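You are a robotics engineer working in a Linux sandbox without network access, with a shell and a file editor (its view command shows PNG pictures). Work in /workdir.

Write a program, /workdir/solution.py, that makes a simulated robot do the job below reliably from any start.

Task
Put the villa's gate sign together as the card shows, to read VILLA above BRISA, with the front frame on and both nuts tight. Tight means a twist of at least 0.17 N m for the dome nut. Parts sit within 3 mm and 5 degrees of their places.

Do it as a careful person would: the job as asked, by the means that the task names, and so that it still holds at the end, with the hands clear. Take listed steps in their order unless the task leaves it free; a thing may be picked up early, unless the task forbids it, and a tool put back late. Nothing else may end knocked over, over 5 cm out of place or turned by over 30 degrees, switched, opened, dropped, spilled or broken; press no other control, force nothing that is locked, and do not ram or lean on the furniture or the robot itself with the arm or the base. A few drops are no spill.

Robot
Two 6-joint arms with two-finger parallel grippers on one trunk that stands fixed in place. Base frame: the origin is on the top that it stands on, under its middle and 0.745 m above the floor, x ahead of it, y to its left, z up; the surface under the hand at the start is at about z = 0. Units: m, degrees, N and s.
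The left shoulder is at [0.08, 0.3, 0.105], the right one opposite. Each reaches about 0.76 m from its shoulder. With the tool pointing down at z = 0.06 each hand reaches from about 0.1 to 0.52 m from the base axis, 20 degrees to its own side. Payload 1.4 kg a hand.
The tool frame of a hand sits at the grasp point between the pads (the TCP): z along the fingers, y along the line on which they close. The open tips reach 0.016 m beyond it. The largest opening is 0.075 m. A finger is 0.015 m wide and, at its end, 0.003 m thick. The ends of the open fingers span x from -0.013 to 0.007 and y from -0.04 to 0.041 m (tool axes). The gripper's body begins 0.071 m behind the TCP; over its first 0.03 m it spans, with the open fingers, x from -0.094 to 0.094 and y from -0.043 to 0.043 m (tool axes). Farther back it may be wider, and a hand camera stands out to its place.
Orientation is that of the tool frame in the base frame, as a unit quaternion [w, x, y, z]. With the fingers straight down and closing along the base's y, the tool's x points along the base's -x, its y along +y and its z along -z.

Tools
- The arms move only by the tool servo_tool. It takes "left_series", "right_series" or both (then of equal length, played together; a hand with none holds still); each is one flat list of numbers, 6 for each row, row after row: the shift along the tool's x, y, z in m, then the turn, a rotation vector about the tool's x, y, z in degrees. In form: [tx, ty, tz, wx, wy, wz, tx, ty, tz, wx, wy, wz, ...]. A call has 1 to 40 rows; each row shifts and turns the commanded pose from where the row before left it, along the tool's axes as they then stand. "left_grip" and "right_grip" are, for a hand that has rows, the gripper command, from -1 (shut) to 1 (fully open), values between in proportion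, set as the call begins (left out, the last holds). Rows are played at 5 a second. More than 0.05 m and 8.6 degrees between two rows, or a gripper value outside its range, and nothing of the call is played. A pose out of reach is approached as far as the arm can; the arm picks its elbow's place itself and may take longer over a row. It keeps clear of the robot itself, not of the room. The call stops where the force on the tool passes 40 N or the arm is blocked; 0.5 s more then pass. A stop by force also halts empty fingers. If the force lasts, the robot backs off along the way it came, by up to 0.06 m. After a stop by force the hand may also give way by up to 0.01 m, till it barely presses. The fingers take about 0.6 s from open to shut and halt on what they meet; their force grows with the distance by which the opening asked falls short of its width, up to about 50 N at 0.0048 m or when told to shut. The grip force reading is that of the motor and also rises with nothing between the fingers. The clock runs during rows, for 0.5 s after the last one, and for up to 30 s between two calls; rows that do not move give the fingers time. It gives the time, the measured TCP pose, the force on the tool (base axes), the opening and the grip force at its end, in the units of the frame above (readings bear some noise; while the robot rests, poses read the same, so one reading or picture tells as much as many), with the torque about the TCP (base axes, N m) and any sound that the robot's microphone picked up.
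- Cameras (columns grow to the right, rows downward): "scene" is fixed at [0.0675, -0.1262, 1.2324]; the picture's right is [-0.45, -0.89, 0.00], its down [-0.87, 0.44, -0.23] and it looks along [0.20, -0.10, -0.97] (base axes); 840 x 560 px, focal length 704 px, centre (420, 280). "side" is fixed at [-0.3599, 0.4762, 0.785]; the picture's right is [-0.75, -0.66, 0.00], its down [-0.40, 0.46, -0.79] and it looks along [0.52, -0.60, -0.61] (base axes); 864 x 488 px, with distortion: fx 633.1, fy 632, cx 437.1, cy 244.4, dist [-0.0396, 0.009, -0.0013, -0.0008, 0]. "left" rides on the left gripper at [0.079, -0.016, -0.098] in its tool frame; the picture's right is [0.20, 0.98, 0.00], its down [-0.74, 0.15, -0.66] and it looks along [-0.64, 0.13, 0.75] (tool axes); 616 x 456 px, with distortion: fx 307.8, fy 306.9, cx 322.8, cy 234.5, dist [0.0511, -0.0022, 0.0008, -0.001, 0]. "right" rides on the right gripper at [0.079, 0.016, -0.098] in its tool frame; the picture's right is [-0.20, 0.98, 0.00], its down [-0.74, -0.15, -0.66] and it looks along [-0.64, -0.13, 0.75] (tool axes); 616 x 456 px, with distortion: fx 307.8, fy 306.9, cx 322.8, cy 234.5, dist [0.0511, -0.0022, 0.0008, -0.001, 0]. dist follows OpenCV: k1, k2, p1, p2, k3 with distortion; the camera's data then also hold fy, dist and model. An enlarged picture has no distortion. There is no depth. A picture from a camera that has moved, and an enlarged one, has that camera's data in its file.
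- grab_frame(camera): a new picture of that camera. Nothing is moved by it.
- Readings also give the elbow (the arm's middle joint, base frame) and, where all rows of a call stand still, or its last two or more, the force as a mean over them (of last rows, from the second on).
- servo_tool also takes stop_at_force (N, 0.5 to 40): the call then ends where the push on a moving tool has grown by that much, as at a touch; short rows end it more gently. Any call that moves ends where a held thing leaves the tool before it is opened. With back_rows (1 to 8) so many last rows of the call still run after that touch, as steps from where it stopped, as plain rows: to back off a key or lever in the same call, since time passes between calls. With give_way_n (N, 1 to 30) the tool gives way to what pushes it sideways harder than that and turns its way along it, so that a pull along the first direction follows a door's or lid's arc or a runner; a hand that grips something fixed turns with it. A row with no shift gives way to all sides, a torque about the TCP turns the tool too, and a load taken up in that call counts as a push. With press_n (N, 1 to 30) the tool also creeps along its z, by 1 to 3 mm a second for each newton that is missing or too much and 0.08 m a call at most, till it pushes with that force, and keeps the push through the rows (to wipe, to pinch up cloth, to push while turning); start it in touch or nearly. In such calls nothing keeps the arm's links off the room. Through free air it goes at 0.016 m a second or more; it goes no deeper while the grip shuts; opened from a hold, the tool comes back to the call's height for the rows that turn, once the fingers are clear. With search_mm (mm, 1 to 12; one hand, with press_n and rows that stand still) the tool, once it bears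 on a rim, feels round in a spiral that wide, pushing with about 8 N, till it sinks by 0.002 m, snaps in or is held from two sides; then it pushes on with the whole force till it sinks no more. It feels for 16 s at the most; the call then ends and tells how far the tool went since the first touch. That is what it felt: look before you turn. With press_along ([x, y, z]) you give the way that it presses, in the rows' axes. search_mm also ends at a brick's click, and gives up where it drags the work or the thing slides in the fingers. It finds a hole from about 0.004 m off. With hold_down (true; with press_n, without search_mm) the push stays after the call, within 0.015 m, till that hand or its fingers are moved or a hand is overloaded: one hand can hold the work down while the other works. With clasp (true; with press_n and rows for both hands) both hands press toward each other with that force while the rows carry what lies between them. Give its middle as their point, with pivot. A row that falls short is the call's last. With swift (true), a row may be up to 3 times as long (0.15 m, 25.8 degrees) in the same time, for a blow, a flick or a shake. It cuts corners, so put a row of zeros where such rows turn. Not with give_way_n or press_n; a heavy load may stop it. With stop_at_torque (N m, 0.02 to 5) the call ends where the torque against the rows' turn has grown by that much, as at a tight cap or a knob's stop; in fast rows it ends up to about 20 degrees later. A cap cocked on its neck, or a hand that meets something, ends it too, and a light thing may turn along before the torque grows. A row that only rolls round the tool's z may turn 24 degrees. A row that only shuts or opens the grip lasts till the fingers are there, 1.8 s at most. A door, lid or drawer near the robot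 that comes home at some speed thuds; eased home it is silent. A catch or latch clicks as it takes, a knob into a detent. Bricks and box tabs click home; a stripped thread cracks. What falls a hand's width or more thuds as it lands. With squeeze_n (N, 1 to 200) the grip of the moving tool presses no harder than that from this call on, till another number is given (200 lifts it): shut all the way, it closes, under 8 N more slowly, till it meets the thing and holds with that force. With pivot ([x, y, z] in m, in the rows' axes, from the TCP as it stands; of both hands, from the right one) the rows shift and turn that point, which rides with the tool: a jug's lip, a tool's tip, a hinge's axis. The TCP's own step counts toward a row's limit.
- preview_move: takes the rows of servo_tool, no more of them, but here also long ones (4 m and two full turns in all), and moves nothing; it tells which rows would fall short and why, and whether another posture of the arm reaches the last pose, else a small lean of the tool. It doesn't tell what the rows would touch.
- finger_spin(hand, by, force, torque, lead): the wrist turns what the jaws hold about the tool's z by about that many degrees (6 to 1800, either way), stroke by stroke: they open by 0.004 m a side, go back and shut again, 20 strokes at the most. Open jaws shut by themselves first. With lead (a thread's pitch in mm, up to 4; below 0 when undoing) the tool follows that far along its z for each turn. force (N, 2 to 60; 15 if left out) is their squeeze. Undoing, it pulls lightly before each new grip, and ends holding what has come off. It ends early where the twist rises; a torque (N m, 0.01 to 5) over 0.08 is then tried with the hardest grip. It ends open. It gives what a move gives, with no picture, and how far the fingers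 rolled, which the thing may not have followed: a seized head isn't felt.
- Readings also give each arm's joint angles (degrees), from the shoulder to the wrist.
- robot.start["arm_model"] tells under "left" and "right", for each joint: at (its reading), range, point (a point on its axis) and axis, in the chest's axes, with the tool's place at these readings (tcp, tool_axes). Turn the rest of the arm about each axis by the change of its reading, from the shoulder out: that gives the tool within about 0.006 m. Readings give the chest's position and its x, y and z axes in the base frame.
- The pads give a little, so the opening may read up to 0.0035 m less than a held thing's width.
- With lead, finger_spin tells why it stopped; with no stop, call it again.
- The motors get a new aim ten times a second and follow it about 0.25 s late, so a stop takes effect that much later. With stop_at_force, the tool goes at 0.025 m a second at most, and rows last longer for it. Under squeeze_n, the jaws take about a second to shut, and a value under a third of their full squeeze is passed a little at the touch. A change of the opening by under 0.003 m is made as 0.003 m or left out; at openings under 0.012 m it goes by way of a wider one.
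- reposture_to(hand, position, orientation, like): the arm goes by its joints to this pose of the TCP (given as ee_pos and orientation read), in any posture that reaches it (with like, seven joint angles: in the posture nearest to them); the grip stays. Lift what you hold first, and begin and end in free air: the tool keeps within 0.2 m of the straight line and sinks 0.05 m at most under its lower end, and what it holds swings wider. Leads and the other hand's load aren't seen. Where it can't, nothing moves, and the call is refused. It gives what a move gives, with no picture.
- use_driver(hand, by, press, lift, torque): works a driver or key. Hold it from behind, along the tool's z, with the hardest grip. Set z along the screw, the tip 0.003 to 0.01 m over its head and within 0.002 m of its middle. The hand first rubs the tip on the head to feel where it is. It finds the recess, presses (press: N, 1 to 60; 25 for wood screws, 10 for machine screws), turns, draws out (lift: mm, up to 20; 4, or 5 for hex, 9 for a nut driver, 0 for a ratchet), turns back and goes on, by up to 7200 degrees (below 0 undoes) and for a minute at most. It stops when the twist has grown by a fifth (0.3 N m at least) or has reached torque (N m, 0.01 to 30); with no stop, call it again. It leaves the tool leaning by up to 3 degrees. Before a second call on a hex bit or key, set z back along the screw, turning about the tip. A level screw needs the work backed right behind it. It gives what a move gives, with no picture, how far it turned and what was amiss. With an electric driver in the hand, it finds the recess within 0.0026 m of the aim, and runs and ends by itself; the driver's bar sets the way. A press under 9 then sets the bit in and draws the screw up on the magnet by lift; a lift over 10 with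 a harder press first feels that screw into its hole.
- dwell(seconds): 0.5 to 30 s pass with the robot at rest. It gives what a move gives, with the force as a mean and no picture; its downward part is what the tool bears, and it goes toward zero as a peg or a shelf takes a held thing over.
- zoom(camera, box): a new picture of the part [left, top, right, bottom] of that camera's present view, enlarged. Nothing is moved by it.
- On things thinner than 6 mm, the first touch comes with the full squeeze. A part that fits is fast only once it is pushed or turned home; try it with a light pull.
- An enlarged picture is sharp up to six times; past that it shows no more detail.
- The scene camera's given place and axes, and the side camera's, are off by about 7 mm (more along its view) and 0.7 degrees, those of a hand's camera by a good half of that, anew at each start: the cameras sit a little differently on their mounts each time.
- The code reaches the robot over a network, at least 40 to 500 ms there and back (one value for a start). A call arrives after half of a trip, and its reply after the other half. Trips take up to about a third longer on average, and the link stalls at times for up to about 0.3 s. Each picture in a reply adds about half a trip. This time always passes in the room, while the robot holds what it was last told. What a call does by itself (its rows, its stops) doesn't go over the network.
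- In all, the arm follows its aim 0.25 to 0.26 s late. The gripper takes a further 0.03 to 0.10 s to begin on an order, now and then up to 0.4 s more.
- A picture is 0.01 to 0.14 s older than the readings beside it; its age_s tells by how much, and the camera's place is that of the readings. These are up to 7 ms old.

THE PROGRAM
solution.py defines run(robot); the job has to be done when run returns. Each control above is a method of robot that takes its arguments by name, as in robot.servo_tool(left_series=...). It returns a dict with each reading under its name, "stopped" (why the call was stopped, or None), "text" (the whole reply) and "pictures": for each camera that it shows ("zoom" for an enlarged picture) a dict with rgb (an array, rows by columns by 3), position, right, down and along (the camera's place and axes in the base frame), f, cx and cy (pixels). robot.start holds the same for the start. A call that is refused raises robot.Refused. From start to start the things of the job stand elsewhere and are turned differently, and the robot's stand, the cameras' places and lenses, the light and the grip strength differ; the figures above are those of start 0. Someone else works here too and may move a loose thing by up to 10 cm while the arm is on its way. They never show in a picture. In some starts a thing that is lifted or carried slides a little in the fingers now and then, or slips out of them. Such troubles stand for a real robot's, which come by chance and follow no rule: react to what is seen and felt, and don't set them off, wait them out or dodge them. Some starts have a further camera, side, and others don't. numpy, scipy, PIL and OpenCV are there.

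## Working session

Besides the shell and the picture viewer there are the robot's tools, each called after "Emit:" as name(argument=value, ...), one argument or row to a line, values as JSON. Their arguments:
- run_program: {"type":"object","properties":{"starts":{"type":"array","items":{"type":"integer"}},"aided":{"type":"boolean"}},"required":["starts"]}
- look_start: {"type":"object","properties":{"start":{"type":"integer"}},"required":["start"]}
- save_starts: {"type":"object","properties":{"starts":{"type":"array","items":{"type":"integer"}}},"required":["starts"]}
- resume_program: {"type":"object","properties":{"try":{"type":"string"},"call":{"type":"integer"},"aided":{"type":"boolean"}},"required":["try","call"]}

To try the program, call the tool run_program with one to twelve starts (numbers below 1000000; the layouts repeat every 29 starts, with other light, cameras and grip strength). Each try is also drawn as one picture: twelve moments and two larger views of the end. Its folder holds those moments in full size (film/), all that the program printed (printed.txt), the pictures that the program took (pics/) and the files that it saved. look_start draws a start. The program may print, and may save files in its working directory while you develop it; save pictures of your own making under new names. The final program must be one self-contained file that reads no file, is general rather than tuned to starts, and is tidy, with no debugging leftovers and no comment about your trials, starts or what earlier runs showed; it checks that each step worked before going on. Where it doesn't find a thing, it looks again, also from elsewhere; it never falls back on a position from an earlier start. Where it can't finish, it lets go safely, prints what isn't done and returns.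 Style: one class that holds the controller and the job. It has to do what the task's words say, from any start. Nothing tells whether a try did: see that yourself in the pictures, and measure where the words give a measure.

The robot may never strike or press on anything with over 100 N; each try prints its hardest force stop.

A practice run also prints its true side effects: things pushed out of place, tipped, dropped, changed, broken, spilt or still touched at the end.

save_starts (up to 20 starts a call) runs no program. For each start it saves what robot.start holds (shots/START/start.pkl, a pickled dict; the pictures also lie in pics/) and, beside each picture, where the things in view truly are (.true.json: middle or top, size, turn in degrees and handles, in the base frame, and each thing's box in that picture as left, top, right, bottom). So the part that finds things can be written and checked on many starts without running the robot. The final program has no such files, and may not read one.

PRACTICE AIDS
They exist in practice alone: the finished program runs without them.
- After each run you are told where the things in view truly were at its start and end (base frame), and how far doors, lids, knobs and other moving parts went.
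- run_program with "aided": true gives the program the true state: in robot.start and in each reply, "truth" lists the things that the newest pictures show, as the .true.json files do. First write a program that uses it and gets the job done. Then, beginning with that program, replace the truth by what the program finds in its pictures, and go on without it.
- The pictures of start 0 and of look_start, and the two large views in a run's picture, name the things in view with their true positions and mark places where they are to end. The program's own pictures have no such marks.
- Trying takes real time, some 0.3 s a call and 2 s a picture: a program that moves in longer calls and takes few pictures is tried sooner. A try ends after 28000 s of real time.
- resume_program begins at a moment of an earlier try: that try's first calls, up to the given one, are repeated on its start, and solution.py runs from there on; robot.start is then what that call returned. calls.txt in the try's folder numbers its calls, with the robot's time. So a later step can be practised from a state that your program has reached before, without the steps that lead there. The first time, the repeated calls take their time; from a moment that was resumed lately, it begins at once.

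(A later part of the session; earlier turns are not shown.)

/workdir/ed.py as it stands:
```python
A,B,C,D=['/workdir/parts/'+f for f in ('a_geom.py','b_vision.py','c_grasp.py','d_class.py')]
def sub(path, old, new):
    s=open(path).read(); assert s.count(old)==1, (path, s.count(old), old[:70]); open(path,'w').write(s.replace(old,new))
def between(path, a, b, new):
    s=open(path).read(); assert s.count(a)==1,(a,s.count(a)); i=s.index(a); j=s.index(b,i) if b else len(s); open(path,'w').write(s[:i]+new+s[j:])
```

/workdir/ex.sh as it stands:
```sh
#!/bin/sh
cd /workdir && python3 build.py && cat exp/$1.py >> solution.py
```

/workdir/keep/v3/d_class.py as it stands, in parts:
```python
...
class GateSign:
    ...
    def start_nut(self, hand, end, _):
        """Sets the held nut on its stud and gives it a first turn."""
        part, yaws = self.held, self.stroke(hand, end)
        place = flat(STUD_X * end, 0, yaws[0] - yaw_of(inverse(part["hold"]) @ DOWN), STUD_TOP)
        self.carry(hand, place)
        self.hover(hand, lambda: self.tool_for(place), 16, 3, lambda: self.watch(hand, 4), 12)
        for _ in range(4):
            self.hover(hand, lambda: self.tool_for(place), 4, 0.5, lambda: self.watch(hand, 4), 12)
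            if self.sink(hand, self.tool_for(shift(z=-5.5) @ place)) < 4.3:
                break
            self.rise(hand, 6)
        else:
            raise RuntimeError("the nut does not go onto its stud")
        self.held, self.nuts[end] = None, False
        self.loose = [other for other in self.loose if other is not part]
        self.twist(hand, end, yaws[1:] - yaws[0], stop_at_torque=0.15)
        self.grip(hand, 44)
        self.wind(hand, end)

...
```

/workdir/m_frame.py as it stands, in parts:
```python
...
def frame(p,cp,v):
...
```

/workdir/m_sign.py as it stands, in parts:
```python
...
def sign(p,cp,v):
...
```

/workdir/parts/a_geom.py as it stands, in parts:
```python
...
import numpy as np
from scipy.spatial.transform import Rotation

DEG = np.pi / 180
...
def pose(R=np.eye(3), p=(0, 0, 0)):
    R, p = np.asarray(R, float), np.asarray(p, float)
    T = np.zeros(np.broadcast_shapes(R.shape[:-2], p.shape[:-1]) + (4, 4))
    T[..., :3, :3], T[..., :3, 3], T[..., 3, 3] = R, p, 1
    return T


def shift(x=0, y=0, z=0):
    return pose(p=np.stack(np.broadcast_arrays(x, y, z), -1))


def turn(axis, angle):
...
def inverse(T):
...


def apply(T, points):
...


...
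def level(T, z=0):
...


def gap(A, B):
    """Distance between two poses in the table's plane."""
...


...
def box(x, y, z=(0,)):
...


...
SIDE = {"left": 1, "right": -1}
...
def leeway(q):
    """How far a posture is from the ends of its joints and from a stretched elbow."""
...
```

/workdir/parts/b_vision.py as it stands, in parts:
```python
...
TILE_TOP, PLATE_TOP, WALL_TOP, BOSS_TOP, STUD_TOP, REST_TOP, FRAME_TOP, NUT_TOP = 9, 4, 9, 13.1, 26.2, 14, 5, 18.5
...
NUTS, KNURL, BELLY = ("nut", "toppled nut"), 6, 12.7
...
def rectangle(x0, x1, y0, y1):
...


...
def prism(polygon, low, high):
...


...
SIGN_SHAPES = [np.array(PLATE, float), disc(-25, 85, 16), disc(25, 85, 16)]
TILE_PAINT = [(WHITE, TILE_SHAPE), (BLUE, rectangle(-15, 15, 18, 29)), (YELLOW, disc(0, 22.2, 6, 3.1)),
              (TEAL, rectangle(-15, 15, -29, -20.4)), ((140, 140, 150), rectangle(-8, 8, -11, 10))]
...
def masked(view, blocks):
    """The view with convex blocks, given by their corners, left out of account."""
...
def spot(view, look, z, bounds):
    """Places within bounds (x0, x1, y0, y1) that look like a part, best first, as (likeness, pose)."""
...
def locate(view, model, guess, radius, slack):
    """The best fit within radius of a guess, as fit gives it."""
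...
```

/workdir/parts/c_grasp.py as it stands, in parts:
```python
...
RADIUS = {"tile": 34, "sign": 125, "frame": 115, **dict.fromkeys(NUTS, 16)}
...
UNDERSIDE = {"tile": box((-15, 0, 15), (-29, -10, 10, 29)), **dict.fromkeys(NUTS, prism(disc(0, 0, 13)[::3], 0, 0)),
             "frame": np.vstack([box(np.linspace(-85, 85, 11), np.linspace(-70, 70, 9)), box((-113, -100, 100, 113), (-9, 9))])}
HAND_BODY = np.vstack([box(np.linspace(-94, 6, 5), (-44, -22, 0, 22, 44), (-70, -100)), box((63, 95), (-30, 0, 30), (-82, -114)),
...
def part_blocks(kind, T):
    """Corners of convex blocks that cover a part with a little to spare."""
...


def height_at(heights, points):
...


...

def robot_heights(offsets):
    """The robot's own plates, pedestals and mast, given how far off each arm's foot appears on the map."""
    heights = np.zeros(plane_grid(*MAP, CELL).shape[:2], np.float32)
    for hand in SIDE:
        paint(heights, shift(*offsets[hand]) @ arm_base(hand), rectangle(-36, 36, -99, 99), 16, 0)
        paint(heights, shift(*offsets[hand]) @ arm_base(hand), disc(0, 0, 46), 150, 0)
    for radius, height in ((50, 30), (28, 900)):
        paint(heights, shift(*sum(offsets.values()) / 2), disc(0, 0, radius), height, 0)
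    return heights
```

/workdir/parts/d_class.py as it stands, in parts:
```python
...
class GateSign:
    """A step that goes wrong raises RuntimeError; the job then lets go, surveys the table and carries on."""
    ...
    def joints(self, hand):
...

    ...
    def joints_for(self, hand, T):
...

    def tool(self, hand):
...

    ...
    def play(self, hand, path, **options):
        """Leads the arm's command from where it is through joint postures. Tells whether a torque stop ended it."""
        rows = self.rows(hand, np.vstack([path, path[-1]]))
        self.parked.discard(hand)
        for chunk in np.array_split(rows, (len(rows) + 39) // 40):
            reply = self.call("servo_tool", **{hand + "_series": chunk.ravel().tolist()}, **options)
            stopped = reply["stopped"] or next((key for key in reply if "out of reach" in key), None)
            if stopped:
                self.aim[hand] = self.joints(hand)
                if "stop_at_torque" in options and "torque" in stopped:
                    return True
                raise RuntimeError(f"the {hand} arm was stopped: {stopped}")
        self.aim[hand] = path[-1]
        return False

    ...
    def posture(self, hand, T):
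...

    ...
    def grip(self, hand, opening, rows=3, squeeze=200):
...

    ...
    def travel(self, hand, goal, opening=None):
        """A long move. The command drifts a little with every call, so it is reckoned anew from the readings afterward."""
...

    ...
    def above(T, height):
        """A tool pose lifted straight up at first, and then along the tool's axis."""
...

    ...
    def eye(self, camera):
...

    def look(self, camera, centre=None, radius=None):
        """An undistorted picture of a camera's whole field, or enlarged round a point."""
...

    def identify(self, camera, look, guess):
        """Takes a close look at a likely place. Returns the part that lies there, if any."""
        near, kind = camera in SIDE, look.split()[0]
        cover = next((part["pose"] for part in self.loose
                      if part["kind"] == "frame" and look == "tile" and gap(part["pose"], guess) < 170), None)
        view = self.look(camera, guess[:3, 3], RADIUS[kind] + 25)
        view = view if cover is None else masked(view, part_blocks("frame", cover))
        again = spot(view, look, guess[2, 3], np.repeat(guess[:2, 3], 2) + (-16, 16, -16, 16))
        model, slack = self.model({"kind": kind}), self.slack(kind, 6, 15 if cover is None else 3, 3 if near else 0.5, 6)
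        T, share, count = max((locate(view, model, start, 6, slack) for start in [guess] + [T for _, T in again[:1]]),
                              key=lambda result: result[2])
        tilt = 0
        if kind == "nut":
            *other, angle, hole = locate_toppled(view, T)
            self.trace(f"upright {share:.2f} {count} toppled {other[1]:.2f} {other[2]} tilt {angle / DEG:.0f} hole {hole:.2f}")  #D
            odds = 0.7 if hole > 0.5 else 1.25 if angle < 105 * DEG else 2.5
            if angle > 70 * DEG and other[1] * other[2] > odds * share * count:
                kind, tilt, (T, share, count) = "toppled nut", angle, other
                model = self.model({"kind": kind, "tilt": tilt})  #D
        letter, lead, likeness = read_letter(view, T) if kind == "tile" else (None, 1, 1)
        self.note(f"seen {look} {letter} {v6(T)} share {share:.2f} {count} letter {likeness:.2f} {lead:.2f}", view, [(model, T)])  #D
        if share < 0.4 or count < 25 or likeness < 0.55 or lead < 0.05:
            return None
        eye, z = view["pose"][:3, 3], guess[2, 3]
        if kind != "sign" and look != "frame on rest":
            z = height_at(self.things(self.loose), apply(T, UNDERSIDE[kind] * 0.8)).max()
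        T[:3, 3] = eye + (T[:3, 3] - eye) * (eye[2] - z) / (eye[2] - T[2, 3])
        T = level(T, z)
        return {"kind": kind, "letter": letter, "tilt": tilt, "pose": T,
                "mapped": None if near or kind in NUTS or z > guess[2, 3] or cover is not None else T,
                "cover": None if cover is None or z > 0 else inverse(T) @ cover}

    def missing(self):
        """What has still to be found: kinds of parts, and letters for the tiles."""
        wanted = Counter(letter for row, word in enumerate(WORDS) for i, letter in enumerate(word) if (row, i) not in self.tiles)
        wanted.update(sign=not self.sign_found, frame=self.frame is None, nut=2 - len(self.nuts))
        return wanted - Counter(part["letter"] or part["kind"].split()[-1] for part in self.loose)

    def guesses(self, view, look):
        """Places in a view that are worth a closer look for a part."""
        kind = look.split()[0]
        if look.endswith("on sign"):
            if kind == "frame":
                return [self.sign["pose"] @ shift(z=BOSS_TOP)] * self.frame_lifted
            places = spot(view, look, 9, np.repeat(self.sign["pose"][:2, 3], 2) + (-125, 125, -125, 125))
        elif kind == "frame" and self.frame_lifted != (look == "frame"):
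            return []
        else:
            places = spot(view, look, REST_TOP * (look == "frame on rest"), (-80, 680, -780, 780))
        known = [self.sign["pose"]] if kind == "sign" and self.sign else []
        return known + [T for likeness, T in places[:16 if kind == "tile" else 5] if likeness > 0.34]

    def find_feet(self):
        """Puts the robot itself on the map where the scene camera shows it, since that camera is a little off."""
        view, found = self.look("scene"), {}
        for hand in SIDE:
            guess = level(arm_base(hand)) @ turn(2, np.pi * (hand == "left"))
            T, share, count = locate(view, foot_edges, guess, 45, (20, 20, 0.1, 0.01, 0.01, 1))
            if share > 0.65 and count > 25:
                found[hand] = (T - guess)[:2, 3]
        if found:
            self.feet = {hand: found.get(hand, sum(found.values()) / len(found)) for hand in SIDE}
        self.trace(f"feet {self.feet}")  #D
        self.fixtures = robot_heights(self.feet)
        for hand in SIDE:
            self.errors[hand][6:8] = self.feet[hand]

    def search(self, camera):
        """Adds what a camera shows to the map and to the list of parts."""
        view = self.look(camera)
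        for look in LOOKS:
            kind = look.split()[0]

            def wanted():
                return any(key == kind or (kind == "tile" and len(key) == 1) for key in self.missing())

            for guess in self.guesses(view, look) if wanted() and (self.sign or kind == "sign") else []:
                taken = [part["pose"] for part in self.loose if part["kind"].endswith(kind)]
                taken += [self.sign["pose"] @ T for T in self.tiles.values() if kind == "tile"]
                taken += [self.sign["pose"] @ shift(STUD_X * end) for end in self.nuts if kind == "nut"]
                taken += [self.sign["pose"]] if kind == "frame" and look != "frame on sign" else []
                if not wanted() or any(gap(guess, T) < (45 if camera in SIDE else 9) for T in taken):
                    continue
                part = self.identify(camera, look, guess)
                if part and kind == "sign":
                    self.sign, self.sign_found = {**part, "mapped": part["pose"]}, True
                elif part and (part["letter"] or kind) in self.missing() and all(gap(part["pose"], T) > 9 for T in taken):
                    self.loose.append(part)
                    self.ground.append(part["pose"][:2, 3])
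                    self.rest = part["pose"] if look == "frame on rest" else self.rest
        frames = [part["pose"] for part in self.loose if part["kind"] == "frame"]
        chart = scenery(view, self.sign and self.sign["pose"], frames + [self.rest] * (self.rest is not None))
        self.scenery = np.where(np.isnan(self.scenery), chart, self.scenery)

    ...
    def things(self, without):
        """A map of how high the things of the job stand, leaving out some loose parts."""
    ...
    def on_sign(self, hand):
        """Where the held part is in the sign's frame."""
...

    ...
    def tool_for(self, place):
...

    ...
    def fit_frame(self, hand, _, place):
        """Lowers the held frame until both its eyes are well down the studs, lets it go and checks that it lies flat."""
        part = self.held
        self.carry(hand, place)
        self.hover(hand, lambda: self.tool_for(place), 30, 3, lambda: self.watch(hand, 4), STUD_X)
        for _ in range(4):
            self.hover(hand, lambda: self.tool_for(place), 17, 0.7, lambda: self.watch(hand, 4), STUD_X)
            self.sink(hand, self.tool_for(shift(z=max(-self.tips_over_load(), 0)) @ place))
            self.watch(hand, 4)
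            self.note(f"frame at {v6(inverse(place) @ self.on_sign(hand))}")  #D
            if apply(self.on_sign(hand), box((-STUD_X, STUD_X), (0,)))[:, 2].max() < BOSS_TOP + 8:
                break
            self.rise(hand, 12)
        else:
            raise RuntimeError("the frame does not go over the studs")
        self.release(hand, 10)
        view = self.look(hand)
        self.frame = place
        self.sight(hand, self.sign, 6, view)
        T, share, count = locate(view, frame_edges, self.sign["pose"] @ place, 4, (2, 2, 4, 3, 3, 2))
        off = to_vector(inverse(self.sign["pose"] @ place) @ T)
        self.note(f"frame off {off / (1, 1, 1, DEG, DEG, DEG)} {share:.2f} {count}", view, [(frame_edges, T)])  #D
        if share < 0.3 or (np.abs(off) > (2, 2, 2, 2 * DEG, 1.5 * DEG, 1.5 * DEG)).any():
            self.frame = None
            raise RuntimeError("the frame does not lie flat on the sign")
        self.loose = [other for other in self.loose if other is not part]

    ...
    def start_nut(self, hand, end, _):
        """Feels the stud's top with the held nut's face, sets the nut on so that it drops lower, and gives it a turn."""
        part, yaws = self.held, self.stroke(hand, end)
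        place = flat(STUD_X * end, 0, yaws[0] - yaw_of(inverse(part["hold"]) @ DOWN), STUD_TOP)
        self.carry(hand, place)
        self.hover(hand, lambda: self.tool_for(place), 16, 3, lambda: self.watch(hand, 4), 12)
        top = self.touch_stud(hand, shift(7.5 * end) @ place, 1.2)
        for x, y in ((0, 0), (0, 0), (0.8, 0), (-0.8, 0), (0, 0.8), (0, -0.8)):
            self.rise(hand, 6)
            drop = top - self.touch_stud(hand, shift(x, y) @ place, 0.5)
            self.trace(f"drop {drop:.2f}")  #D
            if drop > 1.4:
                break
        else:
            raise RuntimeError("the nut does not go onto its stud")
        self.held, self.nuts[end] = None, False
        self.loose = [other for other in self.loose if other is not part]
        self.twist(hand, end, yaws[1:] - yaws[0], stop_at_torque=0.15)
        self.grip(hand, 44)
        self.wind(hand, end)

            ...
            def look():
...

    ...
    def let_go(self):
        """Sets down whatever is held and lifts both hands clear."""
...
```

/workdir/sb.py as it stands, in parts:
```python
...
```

View /workdir/view/a.png

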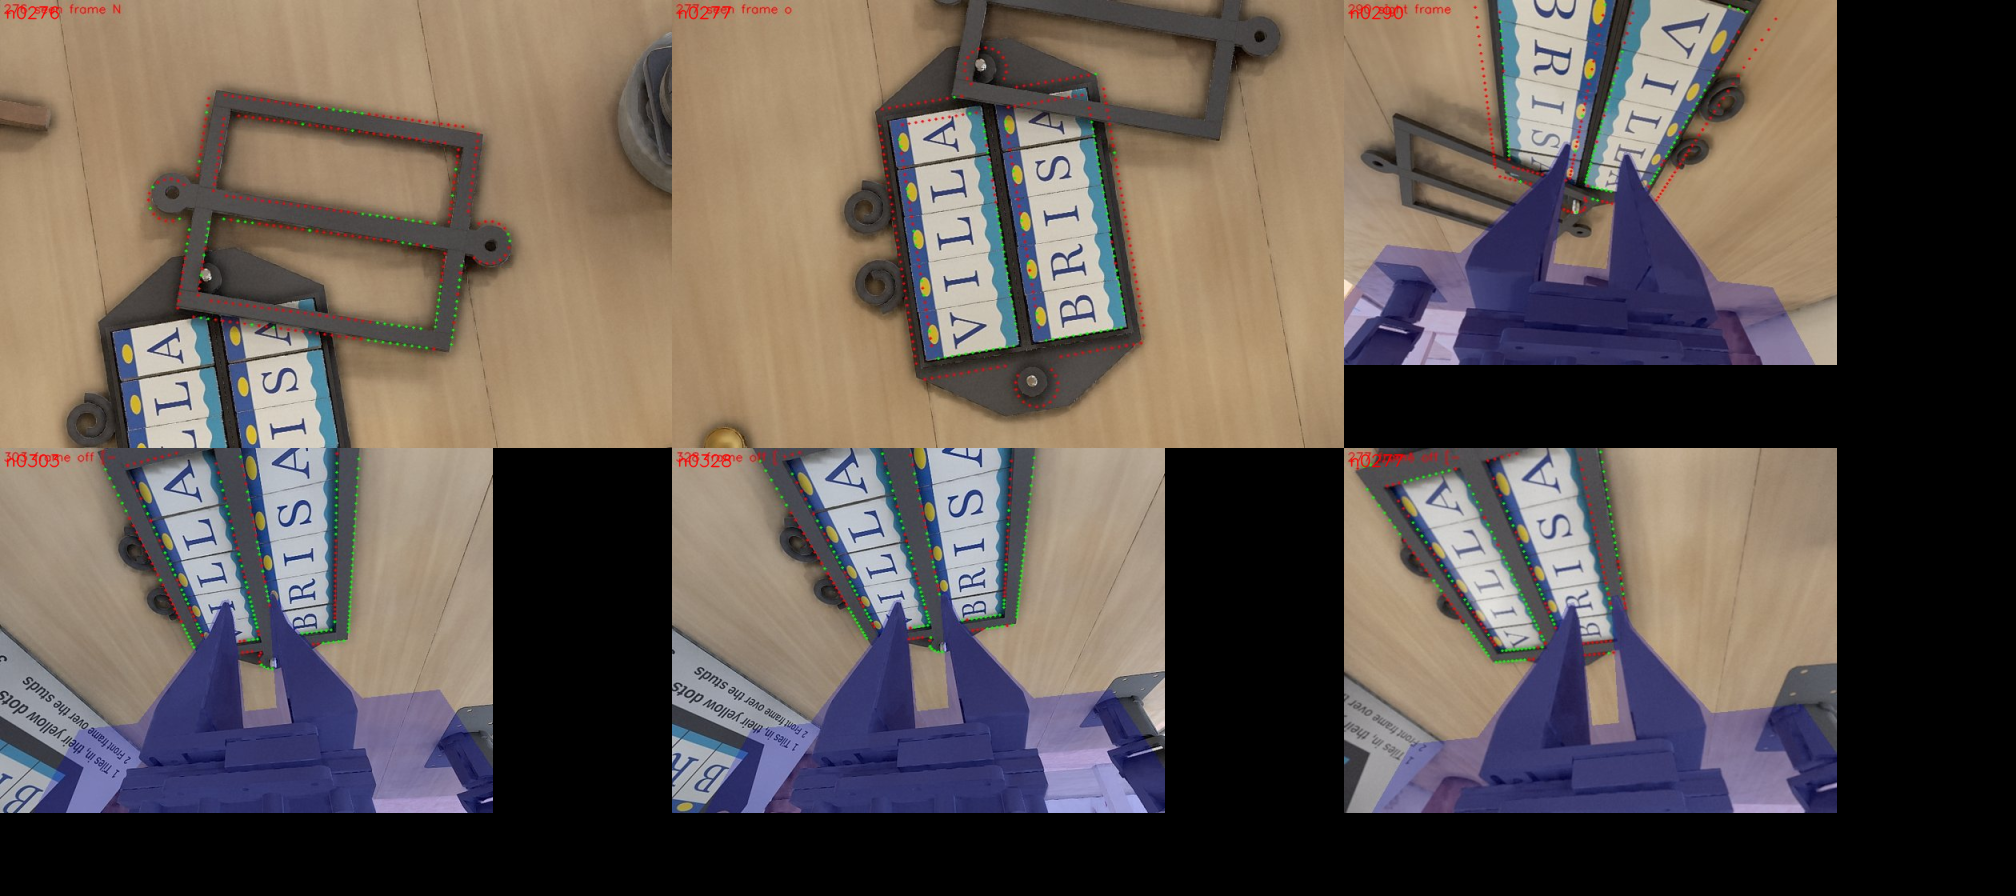

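```bash
cd /workdir && export PYTHONPATH=.:$PYTHONPATH && grep -h "seen frame on sign" runs/040_start1[58]/trace.txt runs/03*/trace.txt | cut -c1-120 | head -8; cat > /tmp/e.py <<'E'
from ed import *
sub(A,"from scipy.spatial","from scipy.optimize import linprog\nfrom scipy.spatial")
sub(B,"TILE_PAINT = [",'''SIGN_IRON = SIGN_SHAPES[1:] + [rectangle(-76, 76, -6, 6)] + [shape * s for s in (1, -1) for shape in (
    rectangle(-85, 85, 61, 73), np.array([(74, -73), (87, -73), (120, -21), (120, 21), (87, 73), (74, 73)]))]
TILE_PAINT = [''')
sub(C,'''np.vstack([box(np.linspace(-85, 85, 11), np.linspace(-70, 70, 9)), box((-113, -100, 100, 113), (-9, 9))])}''',
 '''np.vstack([box(np.linspace(-82, 82, 15), (-68, 0, 68)), box((-82, 82), np.linspace(-56, 56, 10)),
                                 box((-108, 108), (-9, 9))])}''')
sub(C,"def robot_heights(",'''def resting(heights, kind, T):
    """How a part comes to rest, at its place and turn, on what lies under it: with its middle as low as can be."""
    points = UNDERSIDE[kind] * (0.8 if kind == "tile" else 1)
    floor = height_at(heights, apply(level(T), points)).astype(float)
    if kind in NUTS or not np.ptp(floor):
        return level(T, floor.max())
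    z, along, across = linprog([1, 0, 0], -np.c_[np.ones(len(points)), points[:, :2]], -floor, bounds=(None, None)).x
    return level(T, z) @ turn(1, -np.arctan(along)) @ turn(0, np.arctan(across))


def robot_heights(''')
between(D,"    def identify(self","        tilt = 0\n",'''    def uncluttered(self, view, look, cover=None):
        """The view without the iron that hides a tile, or that could be taken for the frame."""
        if look == "frame":
            return masked(view, [apply(self.sign["pose"], prism(shape, 0, BOSS_TOP)) for shape in SIGN_IRON])
        return view if cover is None else masked(view, part_blocks("frame", cover))

    def identify(self, camera, look, guess):
        """Takes a close look at a likely place. Returns the part that lies there, if any."""
        near, kind, heights = camera in SIDE, look.split()[0], self.things(self.loose)

        def settled(T):
            return level(T, guess[2, 3]) if kind == "sign" or look == "frame on rest" else resting(heights, kind, T)

        cover = next((part["pose"] for part in self.loose
                      if part["kind"] == "frame" and look == "tile" and gap(part["pose"], guess) < 170), None)
        view = self.uncluttered(self.look(camera, guess[:3, 3], RADIUS[kind] + 25), look, cover)
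        again = spot(view, look, guess[2, 3], np.repeat(guess[:2, 3], 2) + (-16, 16, -16, 16))
        starts = [guess] + [settled(T) for _, T in again[:1]]
        lean = 6 if starts[-1][2, 3] > 0 and look != "frame on rest" else 3 if near else 0.5
        model, slack = self.model({"kind": kind}), self.slack(kind, 6, 15 if cover is None else 3, lean, 6)
        T, share, count = max((locate(view, model, start, 6 + lean, slack) for start in starts), key=lambda result: result[2])
''')
between(D,'''        eye, z = view["pose"][:3, 3], guess[2, 3]''',"    def missing(",'''        eye, z = view["pose"][:3, 3], settled(T)[2, 3]
        T[:3, 3] = eye + (T[:3, 3] - eye) * (eye[2] - z) / (eye[2] - T[2, 3])
        T = settled(T)
        exact = not near and kind not in NUTS and cover is None and (T[2, 3] == 0 or look == "frame on rest")
        return {"kind": kind, "letter": letter, "tilt": tilt, "pose": T, "mapped": T if exact else None,
                "cover": None if cover is None or T[2, 3] > 0 else inverse(T) @ cover}

''')
between(D,"    def guesses(self","    def find_feet(",'''    def guesses(self, camera, view, look):
        """Places in a view that are worth a closer look for a part."""
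        kind = look.split()[0]
        if kind == "frame" and self.frame_lifted == (look == "frame on rest"):
            return []
        if look == "frame on sign":
            return [self.sign["pose"] @ shift(z=BOSS_TOP)] * (camera == "scene")
        if look.endswith("on sign"):
            places = spot(view, look, WALL_TOP, np.repeat(self.sign["pose"][:2, 3], 2) + (-125, 125, -125, 125))
        else:
            places = spot(self.uncluttered(view, look), look, REST_TOP * (look == "frame on rest"), (-80, 680, -780, 780))
        known = [self.sign["pose"]] if kind == "sign" and self.sign else []
        self.trace(f"spots {look} {[(round(float(a), 2), *T[:2, 3].round().astype(int).tolist()) for a, T in places[:4]]}")  #D
        return known + [T for likeness, T in places[:16 if kind == "tile" else 5] if likeness > 0.34 or look == "frame"]

''')
sub(D,"self.guesses(view, look)","self.guesses(camera, view, look)")
sub(D,'''                taken += [self.sign["pose"]] if kind == "frame" and look != "frame on sign" else []
''','''                taken += [self.sign["pose"]] if look == "frame on rest" else []
''')
sub(D,"(np.abs(off) > (2, 2, 2, 2 * DEG, 1.5 * DEG, 1.5 * DEG)).any()","(np.abs(off) > (4, 3, 3.5, 3 * DEG, 2 * DEG, 2 * DEG)).any()")
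sub(D,'''                self.aim[hand] = self.joints(hand)
                if "stop_at''','''                self.aim[hand] = self.joints(hand)
                if "left the tool" in stopped:
                    self.held = None
                if "stop_at''')
sub(D,'''        for x, y in ((0, 0), (0, 0), (0.8, 0)''','''        nut = self.tool(hand) @ part["hold"]
        ray, error = (nut - self.eye(hand))[:3, 3], np.clip(self.on_sign(hand)[2, 3] - STUD_TOP + 0.3, -2.5, 2.5)
        part["hold"] = inverse(self.tool(hand)) @ pose(p=-ray * error / ray[2]) @ nut
        self.trace(f"depth error {error:.2f}")  #D
        for x, y in ((0, 0), (0, 0), (0.8, 0)''')
sub(D,'''"""Feels the stud's top with the held nut's face, sets the nut on so that it drops lower, and gives it a turn."""''',
 '''"""Sets the held nut on its stud and gives it a first turn.

        The nut's face first feels the stud's top. That tells how far along the camera's line of sight the nut really
        is, and it shows afterward whether the nut has dropped onto the thread.
        """''')
E
python3 /tmp/e.py && cat > exp/x15.py <<'E'

def run(robot):
    g = GateSign(robot)
    drops = [(-120, -80, 70), (25, 12, 12), (60, -30, -35), (5, 4, 3), (0, 70, 90)]
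    fit_frame = g.fit_frame
    def drop(hand, _, place):
        if not drops: return fit_frame(hand, _, place)
        x, y, a = drops.pop(0)
        print('drop', x, y, a)
        T = max((shift(x, y) @ place @ turn(2, s * a * DEG) for s in (1, -1)), key=lambda T: leeway(g.joints_for(hand, g.above(g.tool_for(T), 45))))
        g.travel(hand, g.posture(hand, g.above(g.tool_for(T), 45)))
        g.grip(hand, 30); g.held = None
        raise RuntimeError('dropped')
    g.fit_frame = drop
    surveyed, n = True, 0
    while g.frame is None and n < 26:
        n += 1
        try:
            (g.advance if surveyed else g.survey)(); surveyed = True
        except RuntimeError as e:
            print('Setback', e); g.note(f'SETBACK {e}'); surveyed = False; g.let_go()
    print('frame', g.frame is not None)
E
./ex.sh x15; echo "/workdir/runs/040_start19 394" > resume.txt; ls runs/040_start19/state0394.pkl
```

```text
464 850s [306] seen frame on sign None [333.34 -37.95  -5.03   0.36  -0.82 -89.06] share 0.39 123 letter 1.00 1.00
472 865s [309] seen frame on sign None [333.81 -37.75  -5.5    0.3   -0.32 -88.99] share 0.43 134 letter 1.00 1.00
505 922s [331] seen frame on sign None [331.57 -39.87   0.34   0.52  -0.65 -88.98] share 0.41 127 letter 1.00 1.00
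432 821s [280] seen frame on sign None [327.27  40.72  23.01   1.62   0.35 -90.38] share 0.46 142 letter 1.00 1.00
1788 lines
runs/040_start19/state0394.pkl
```

Emit:
resume_program(
  try="040_start19",
  call=394,
)

```text
start 19: the program ran to its end; ended at 910 s after 202 calls; force stops 0; side effects: none; picture: runs/041_start19/film.png
truly, at the start (base frame, m): letter tile middle [0.282, -0.229, 0.005], turned -6.0 degrees; letter tile middle [0.225, 0.524, 0.005], turned -87.0 degrees; letter tile middle [0.196, -0.214, 0.005], turned 31.0 degrees; letter tile middle [0.193, 0.43, 0.005], turned 21.0 degrees; letter tile middle [0.514, 0.154, 0.005], turned 136.0 degrees; letter tile middle [0.397, 0.439, 0.005], turned -16.0 degrees; letter tile middle [0.116, 0.01, 0.005], turned -58.0 degrees; letter tile middle [0.18, 0.087, 0.005], turned -100.0 degrees; letter tile middle [0.421, 0.531, 0.005], turned 6.0 degrees; letter tile middle [0.489, 0.362, 0.005], turned -43.0 degrees; front frame middle [0.457, -0.144, 0.017], turned -109.0 degrees; dome nut middle [0.513, 0.259, 0.009], turned 78.0 degrees; dome nut middle [0.381, 0.335, 0.009], turned -63.0 degrees; clay flower pot middle [0.405, -0.37, 0.038], turned -90.0 degrees; sign back middle [0.334, 0.15, 0.013], turned -90.0 degrees; frame rest middle [0.457, -0.144, 0.007], turned -109.0 degrees
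truly, at the end (base frame, m): letter tile middle [0.353, 0.211, 0.009], turned -90.0 degrees; letter tile middle [0.354, 0.181, 0.009], turned -90.0 degrees; letter tile middle [0.353, 0.121, 0.009], turned -90.0 degrees; letter tile middle [0.353, 0.151, 0.009], turned -90.0 degrees; letter tile middle [0.353, 0.089, 0.009], turned -90.0 degrees; letter tile middle [0.286, 0.211, 0.009], turned -90.0 degrees; letter tile middle [0.287, 0.181, 0.009], turned -90.0 degrees; letter tile middle [0.286, 0.151, 0.009], turned -90.0 degrees; letter tile middle [0.287, 0.119, 0.009], turned -89.0 degrees; letter tile middle [0.286, 0.089, 0.009], turned -90.0 degrees; front frame middle [0.321, 0.15, 0.016], turned 90.0 degrees; dome nut middle [0.513, 0.259, 0.009], turned 78.0 degrees; dome nut middle [0.381, 0.335, 0.009], turned -63.0 degrees; sign back middle [0.334, 0.15, 0.013], turned -90.0 degrees; frame rest middle [0.457, -0.144, 0.007], turned -109.0 degrees; sign card middle [0.716, 0.281, 0.133], turned -90.0 degrees
drop -120 -80 70
Setback the left arm was stopped: stopped in row 11 (left hand): the held thing left the tool; the commanded pose is now the measured one
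Setback the frame is not where it was
drop 25 12 12
Setback dropped
drop 60 -30 -35
Setback dropped
drop 5 4 3
Setback dropped
drop 0 70 90
Setback dropped
Setback the left arm was stopped: stopped in row 7 (left hand): the held thing left the tool; the commanded pose is now the measured one
frame True
```

```bash
cd /workdir; ls; wc -l parts/*.py
```

```text
C16.npy
__pycache__
an2.py
an3.py
an4.py
an5.py
build.py
core.py
dev.py
e1.py
e2.py
e3.py
e4.py
e5.py
ed.py
ex.sh
exp
gp.pkl
kd.pkl
keep
kin.py
kin2.py
lg.py
m_fing.py
m_fing2.py
m_frame.py
m_scroll.py
m_scroll2.py
m_sign.py
m_sign2.py
m_tile.py
m_tile2.py
meas.py
mont.py
o1.txt
o2.txt
offline.py
parts
parts_ctx3
pics
plotlog.py
resume.txt
runs
sb.py
scv.pkl
shots
solution.py
start0
sv.pkl
t1.py
t10.py
t11.py
t12.py
t13.py
t14.py
t15.py
t16.py
t2.py
t3.py
t4.py
t5.py
t6.py
t7.py
t8.py
t9.py
tools_plot.py
tv.pkl
view
  136 parts/a_geom.py
  443 parts/b_vision.py
   82 parts/c_grasp.py
 1068 parts/d_class.py
   59 parts/z_debug.py
 1788 total
```

```bash
cd /workdir; export PYTHONPATH=.:$PYTHONPATH; python3 sb.py '041_start19' | head -80
```

```text
##### 041_start19 moves 8 hovers 13 penalties []
   411 619s ODD {} stopped in row 11 (left hand): the held thing left the tool; the commanded pose is now the measured one
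   395 588s == frame None at [ 192.  -64.    0. -150.] left cost 1.1 grasp 13.8 0.0 to [329. 159.  90.]
   407 613s gripped 13.9 force 53.9
   409 616s [273] hold frame changed [-0.58  0.03 -0.2  -0.25  0.02  0.12] 0.92 164
   409 616s routes left [-10.  -9. 125.  64.  93.  11.] worst 0
   411 619s ODD {} stopped in row 11 (left hand): the held thing left the tool; the commanded pose is now the measured one
   411 619s SETBACK the left arm was stopped: stopped in row 11 (left hand): the held thing left the tool; the commanded pose is now the measur

   411 619s == frame None at [ 193.  -67.    1. -149.] left cost 1.9 grasp 13.8 0.4 to [329. 159. -90.]
   411 619s routes left [-73.  28.  83.  67. 101.  77.] worst 0
   412 619s routes left [-73.  28.  83.  67. 101.  77.] worst 0
   415 626s [276] sight frame moved [ 35.99 -20.8    3.56  -6.39   3.97   0.67] 0.09 20
   415 626s SETBACK the frame is not where it was

   423 637s == frame None at [ 265.   82.   12. -170.] left cost 1.7 grasp 13.8 0.4 to [328. 159.  90.]
   432 655s [286] grip moved it [-0.32 -0.1  -0.06 -0.02 -0.15  0.11] 0.80; planned [-0.01 -0.03 -1.24 -0.19 -0.03  0.08]
   432 655s gripped 13.5 force 54.4
   434 658s [288] hold frame changed [-0.01  0.03 -1.21 -0.27  0.02  0.06] 0.88 166
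   434 658s routes left [-34.  13. 101.  61.  98.  45.] worst 0
   437 664s SETBACK dropped

   480 724s == frame None at [340. 141.  20. -78.] left cost 2.1 grasp 13.8 0.0 to [328. 159.  90.]
   489 737s [310] grip moved it [-0.8   0.34 -0.01  0.13 -0.2   0.21] 0.69; planned [ 0.47  0.05  0.32 -0.12 -0.26  0.01]
   489 737s gripped 13.9 force 54.0
   491 740s [312] hold frame changed [ 0.45 -0.04  0.32  0.   -0.25  0.08] 0.85 153
   491 740s routes left [-33.   9. 107.  64.  93. -87.] worst 0
   494 748s SETBACK dropped

   501 756s == frame None at [ 298.  104.   13. -125.] left cost 2.0 grasp 13.8 0.4 to [328. 159.  90.]
   510 774s [322] grip moved it [-0.34  0.1   0.08  0.08 -0.13 -0.02] 0.68; planned [-0.74 -0.12 -0.76  0.05  0.48 -0.2 ]
   510 774s gripped 13.9 force 54.5
   512 776s [324] hold frame changed [-0.87 -0.   -0.81 -0.17  0.51 -0.19] 0.76 130
   512 776s routes left [-41.  19.  96.  70.  86.  53.] worst 0
   515 785s SETBACK dropped

   524 794s == frame None at [334. 145.  20. -93.] left cost 2.5 grasp 13.8 0.4 to [328. 159.  90.]
   536 816s [336] grip moved it [-0.1  -0.09  0.19  0.06  0.04  0.09] 0.70; planned [ 0.15  0.1   0.41  0.46 -0.19  0.1 ]
   536 816s gripped 13.9 force 54.5
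   538 819s [338] hold frame changed [ 0.35 -0.02  0.4   0.54 -0.22  0.08] 0.81 137
   538 819s routes left [-19.  39.  66.  82.  96. -18.] worst 0
   541 826s SETBACK dropped

   560 856s ODD {} stopped in row 7 (left hand): the held thing left the tool; the commanded pose is now the measured one
   548 834s == frame None at [408. 159.  11. 179.] left cost 4.3 grasp 13.8 1.8 to [328. 159.  90.]
   557 852s sunk to [-0.19  0.32 -0.4  -0.02 -0.14  0.16]
   559 854s [349] grip moved it [-0.12 -0.36 -0.09 -0.13  0.06  0.05] 0.73; planned [ 0.24  0.04  0.27 -0.2   0.04  0.11]
   559 854s gripped 13.5 force 54.5
   560 856s ODD {} stopped in row 7 (left hand): the held thing left the tool; the commanded pose is now the measured one
   560 856s SETBACK the left arm was stopped: stopped in row 7 (left hand): the held thing left the tool; the commanded pose is now the measure
```

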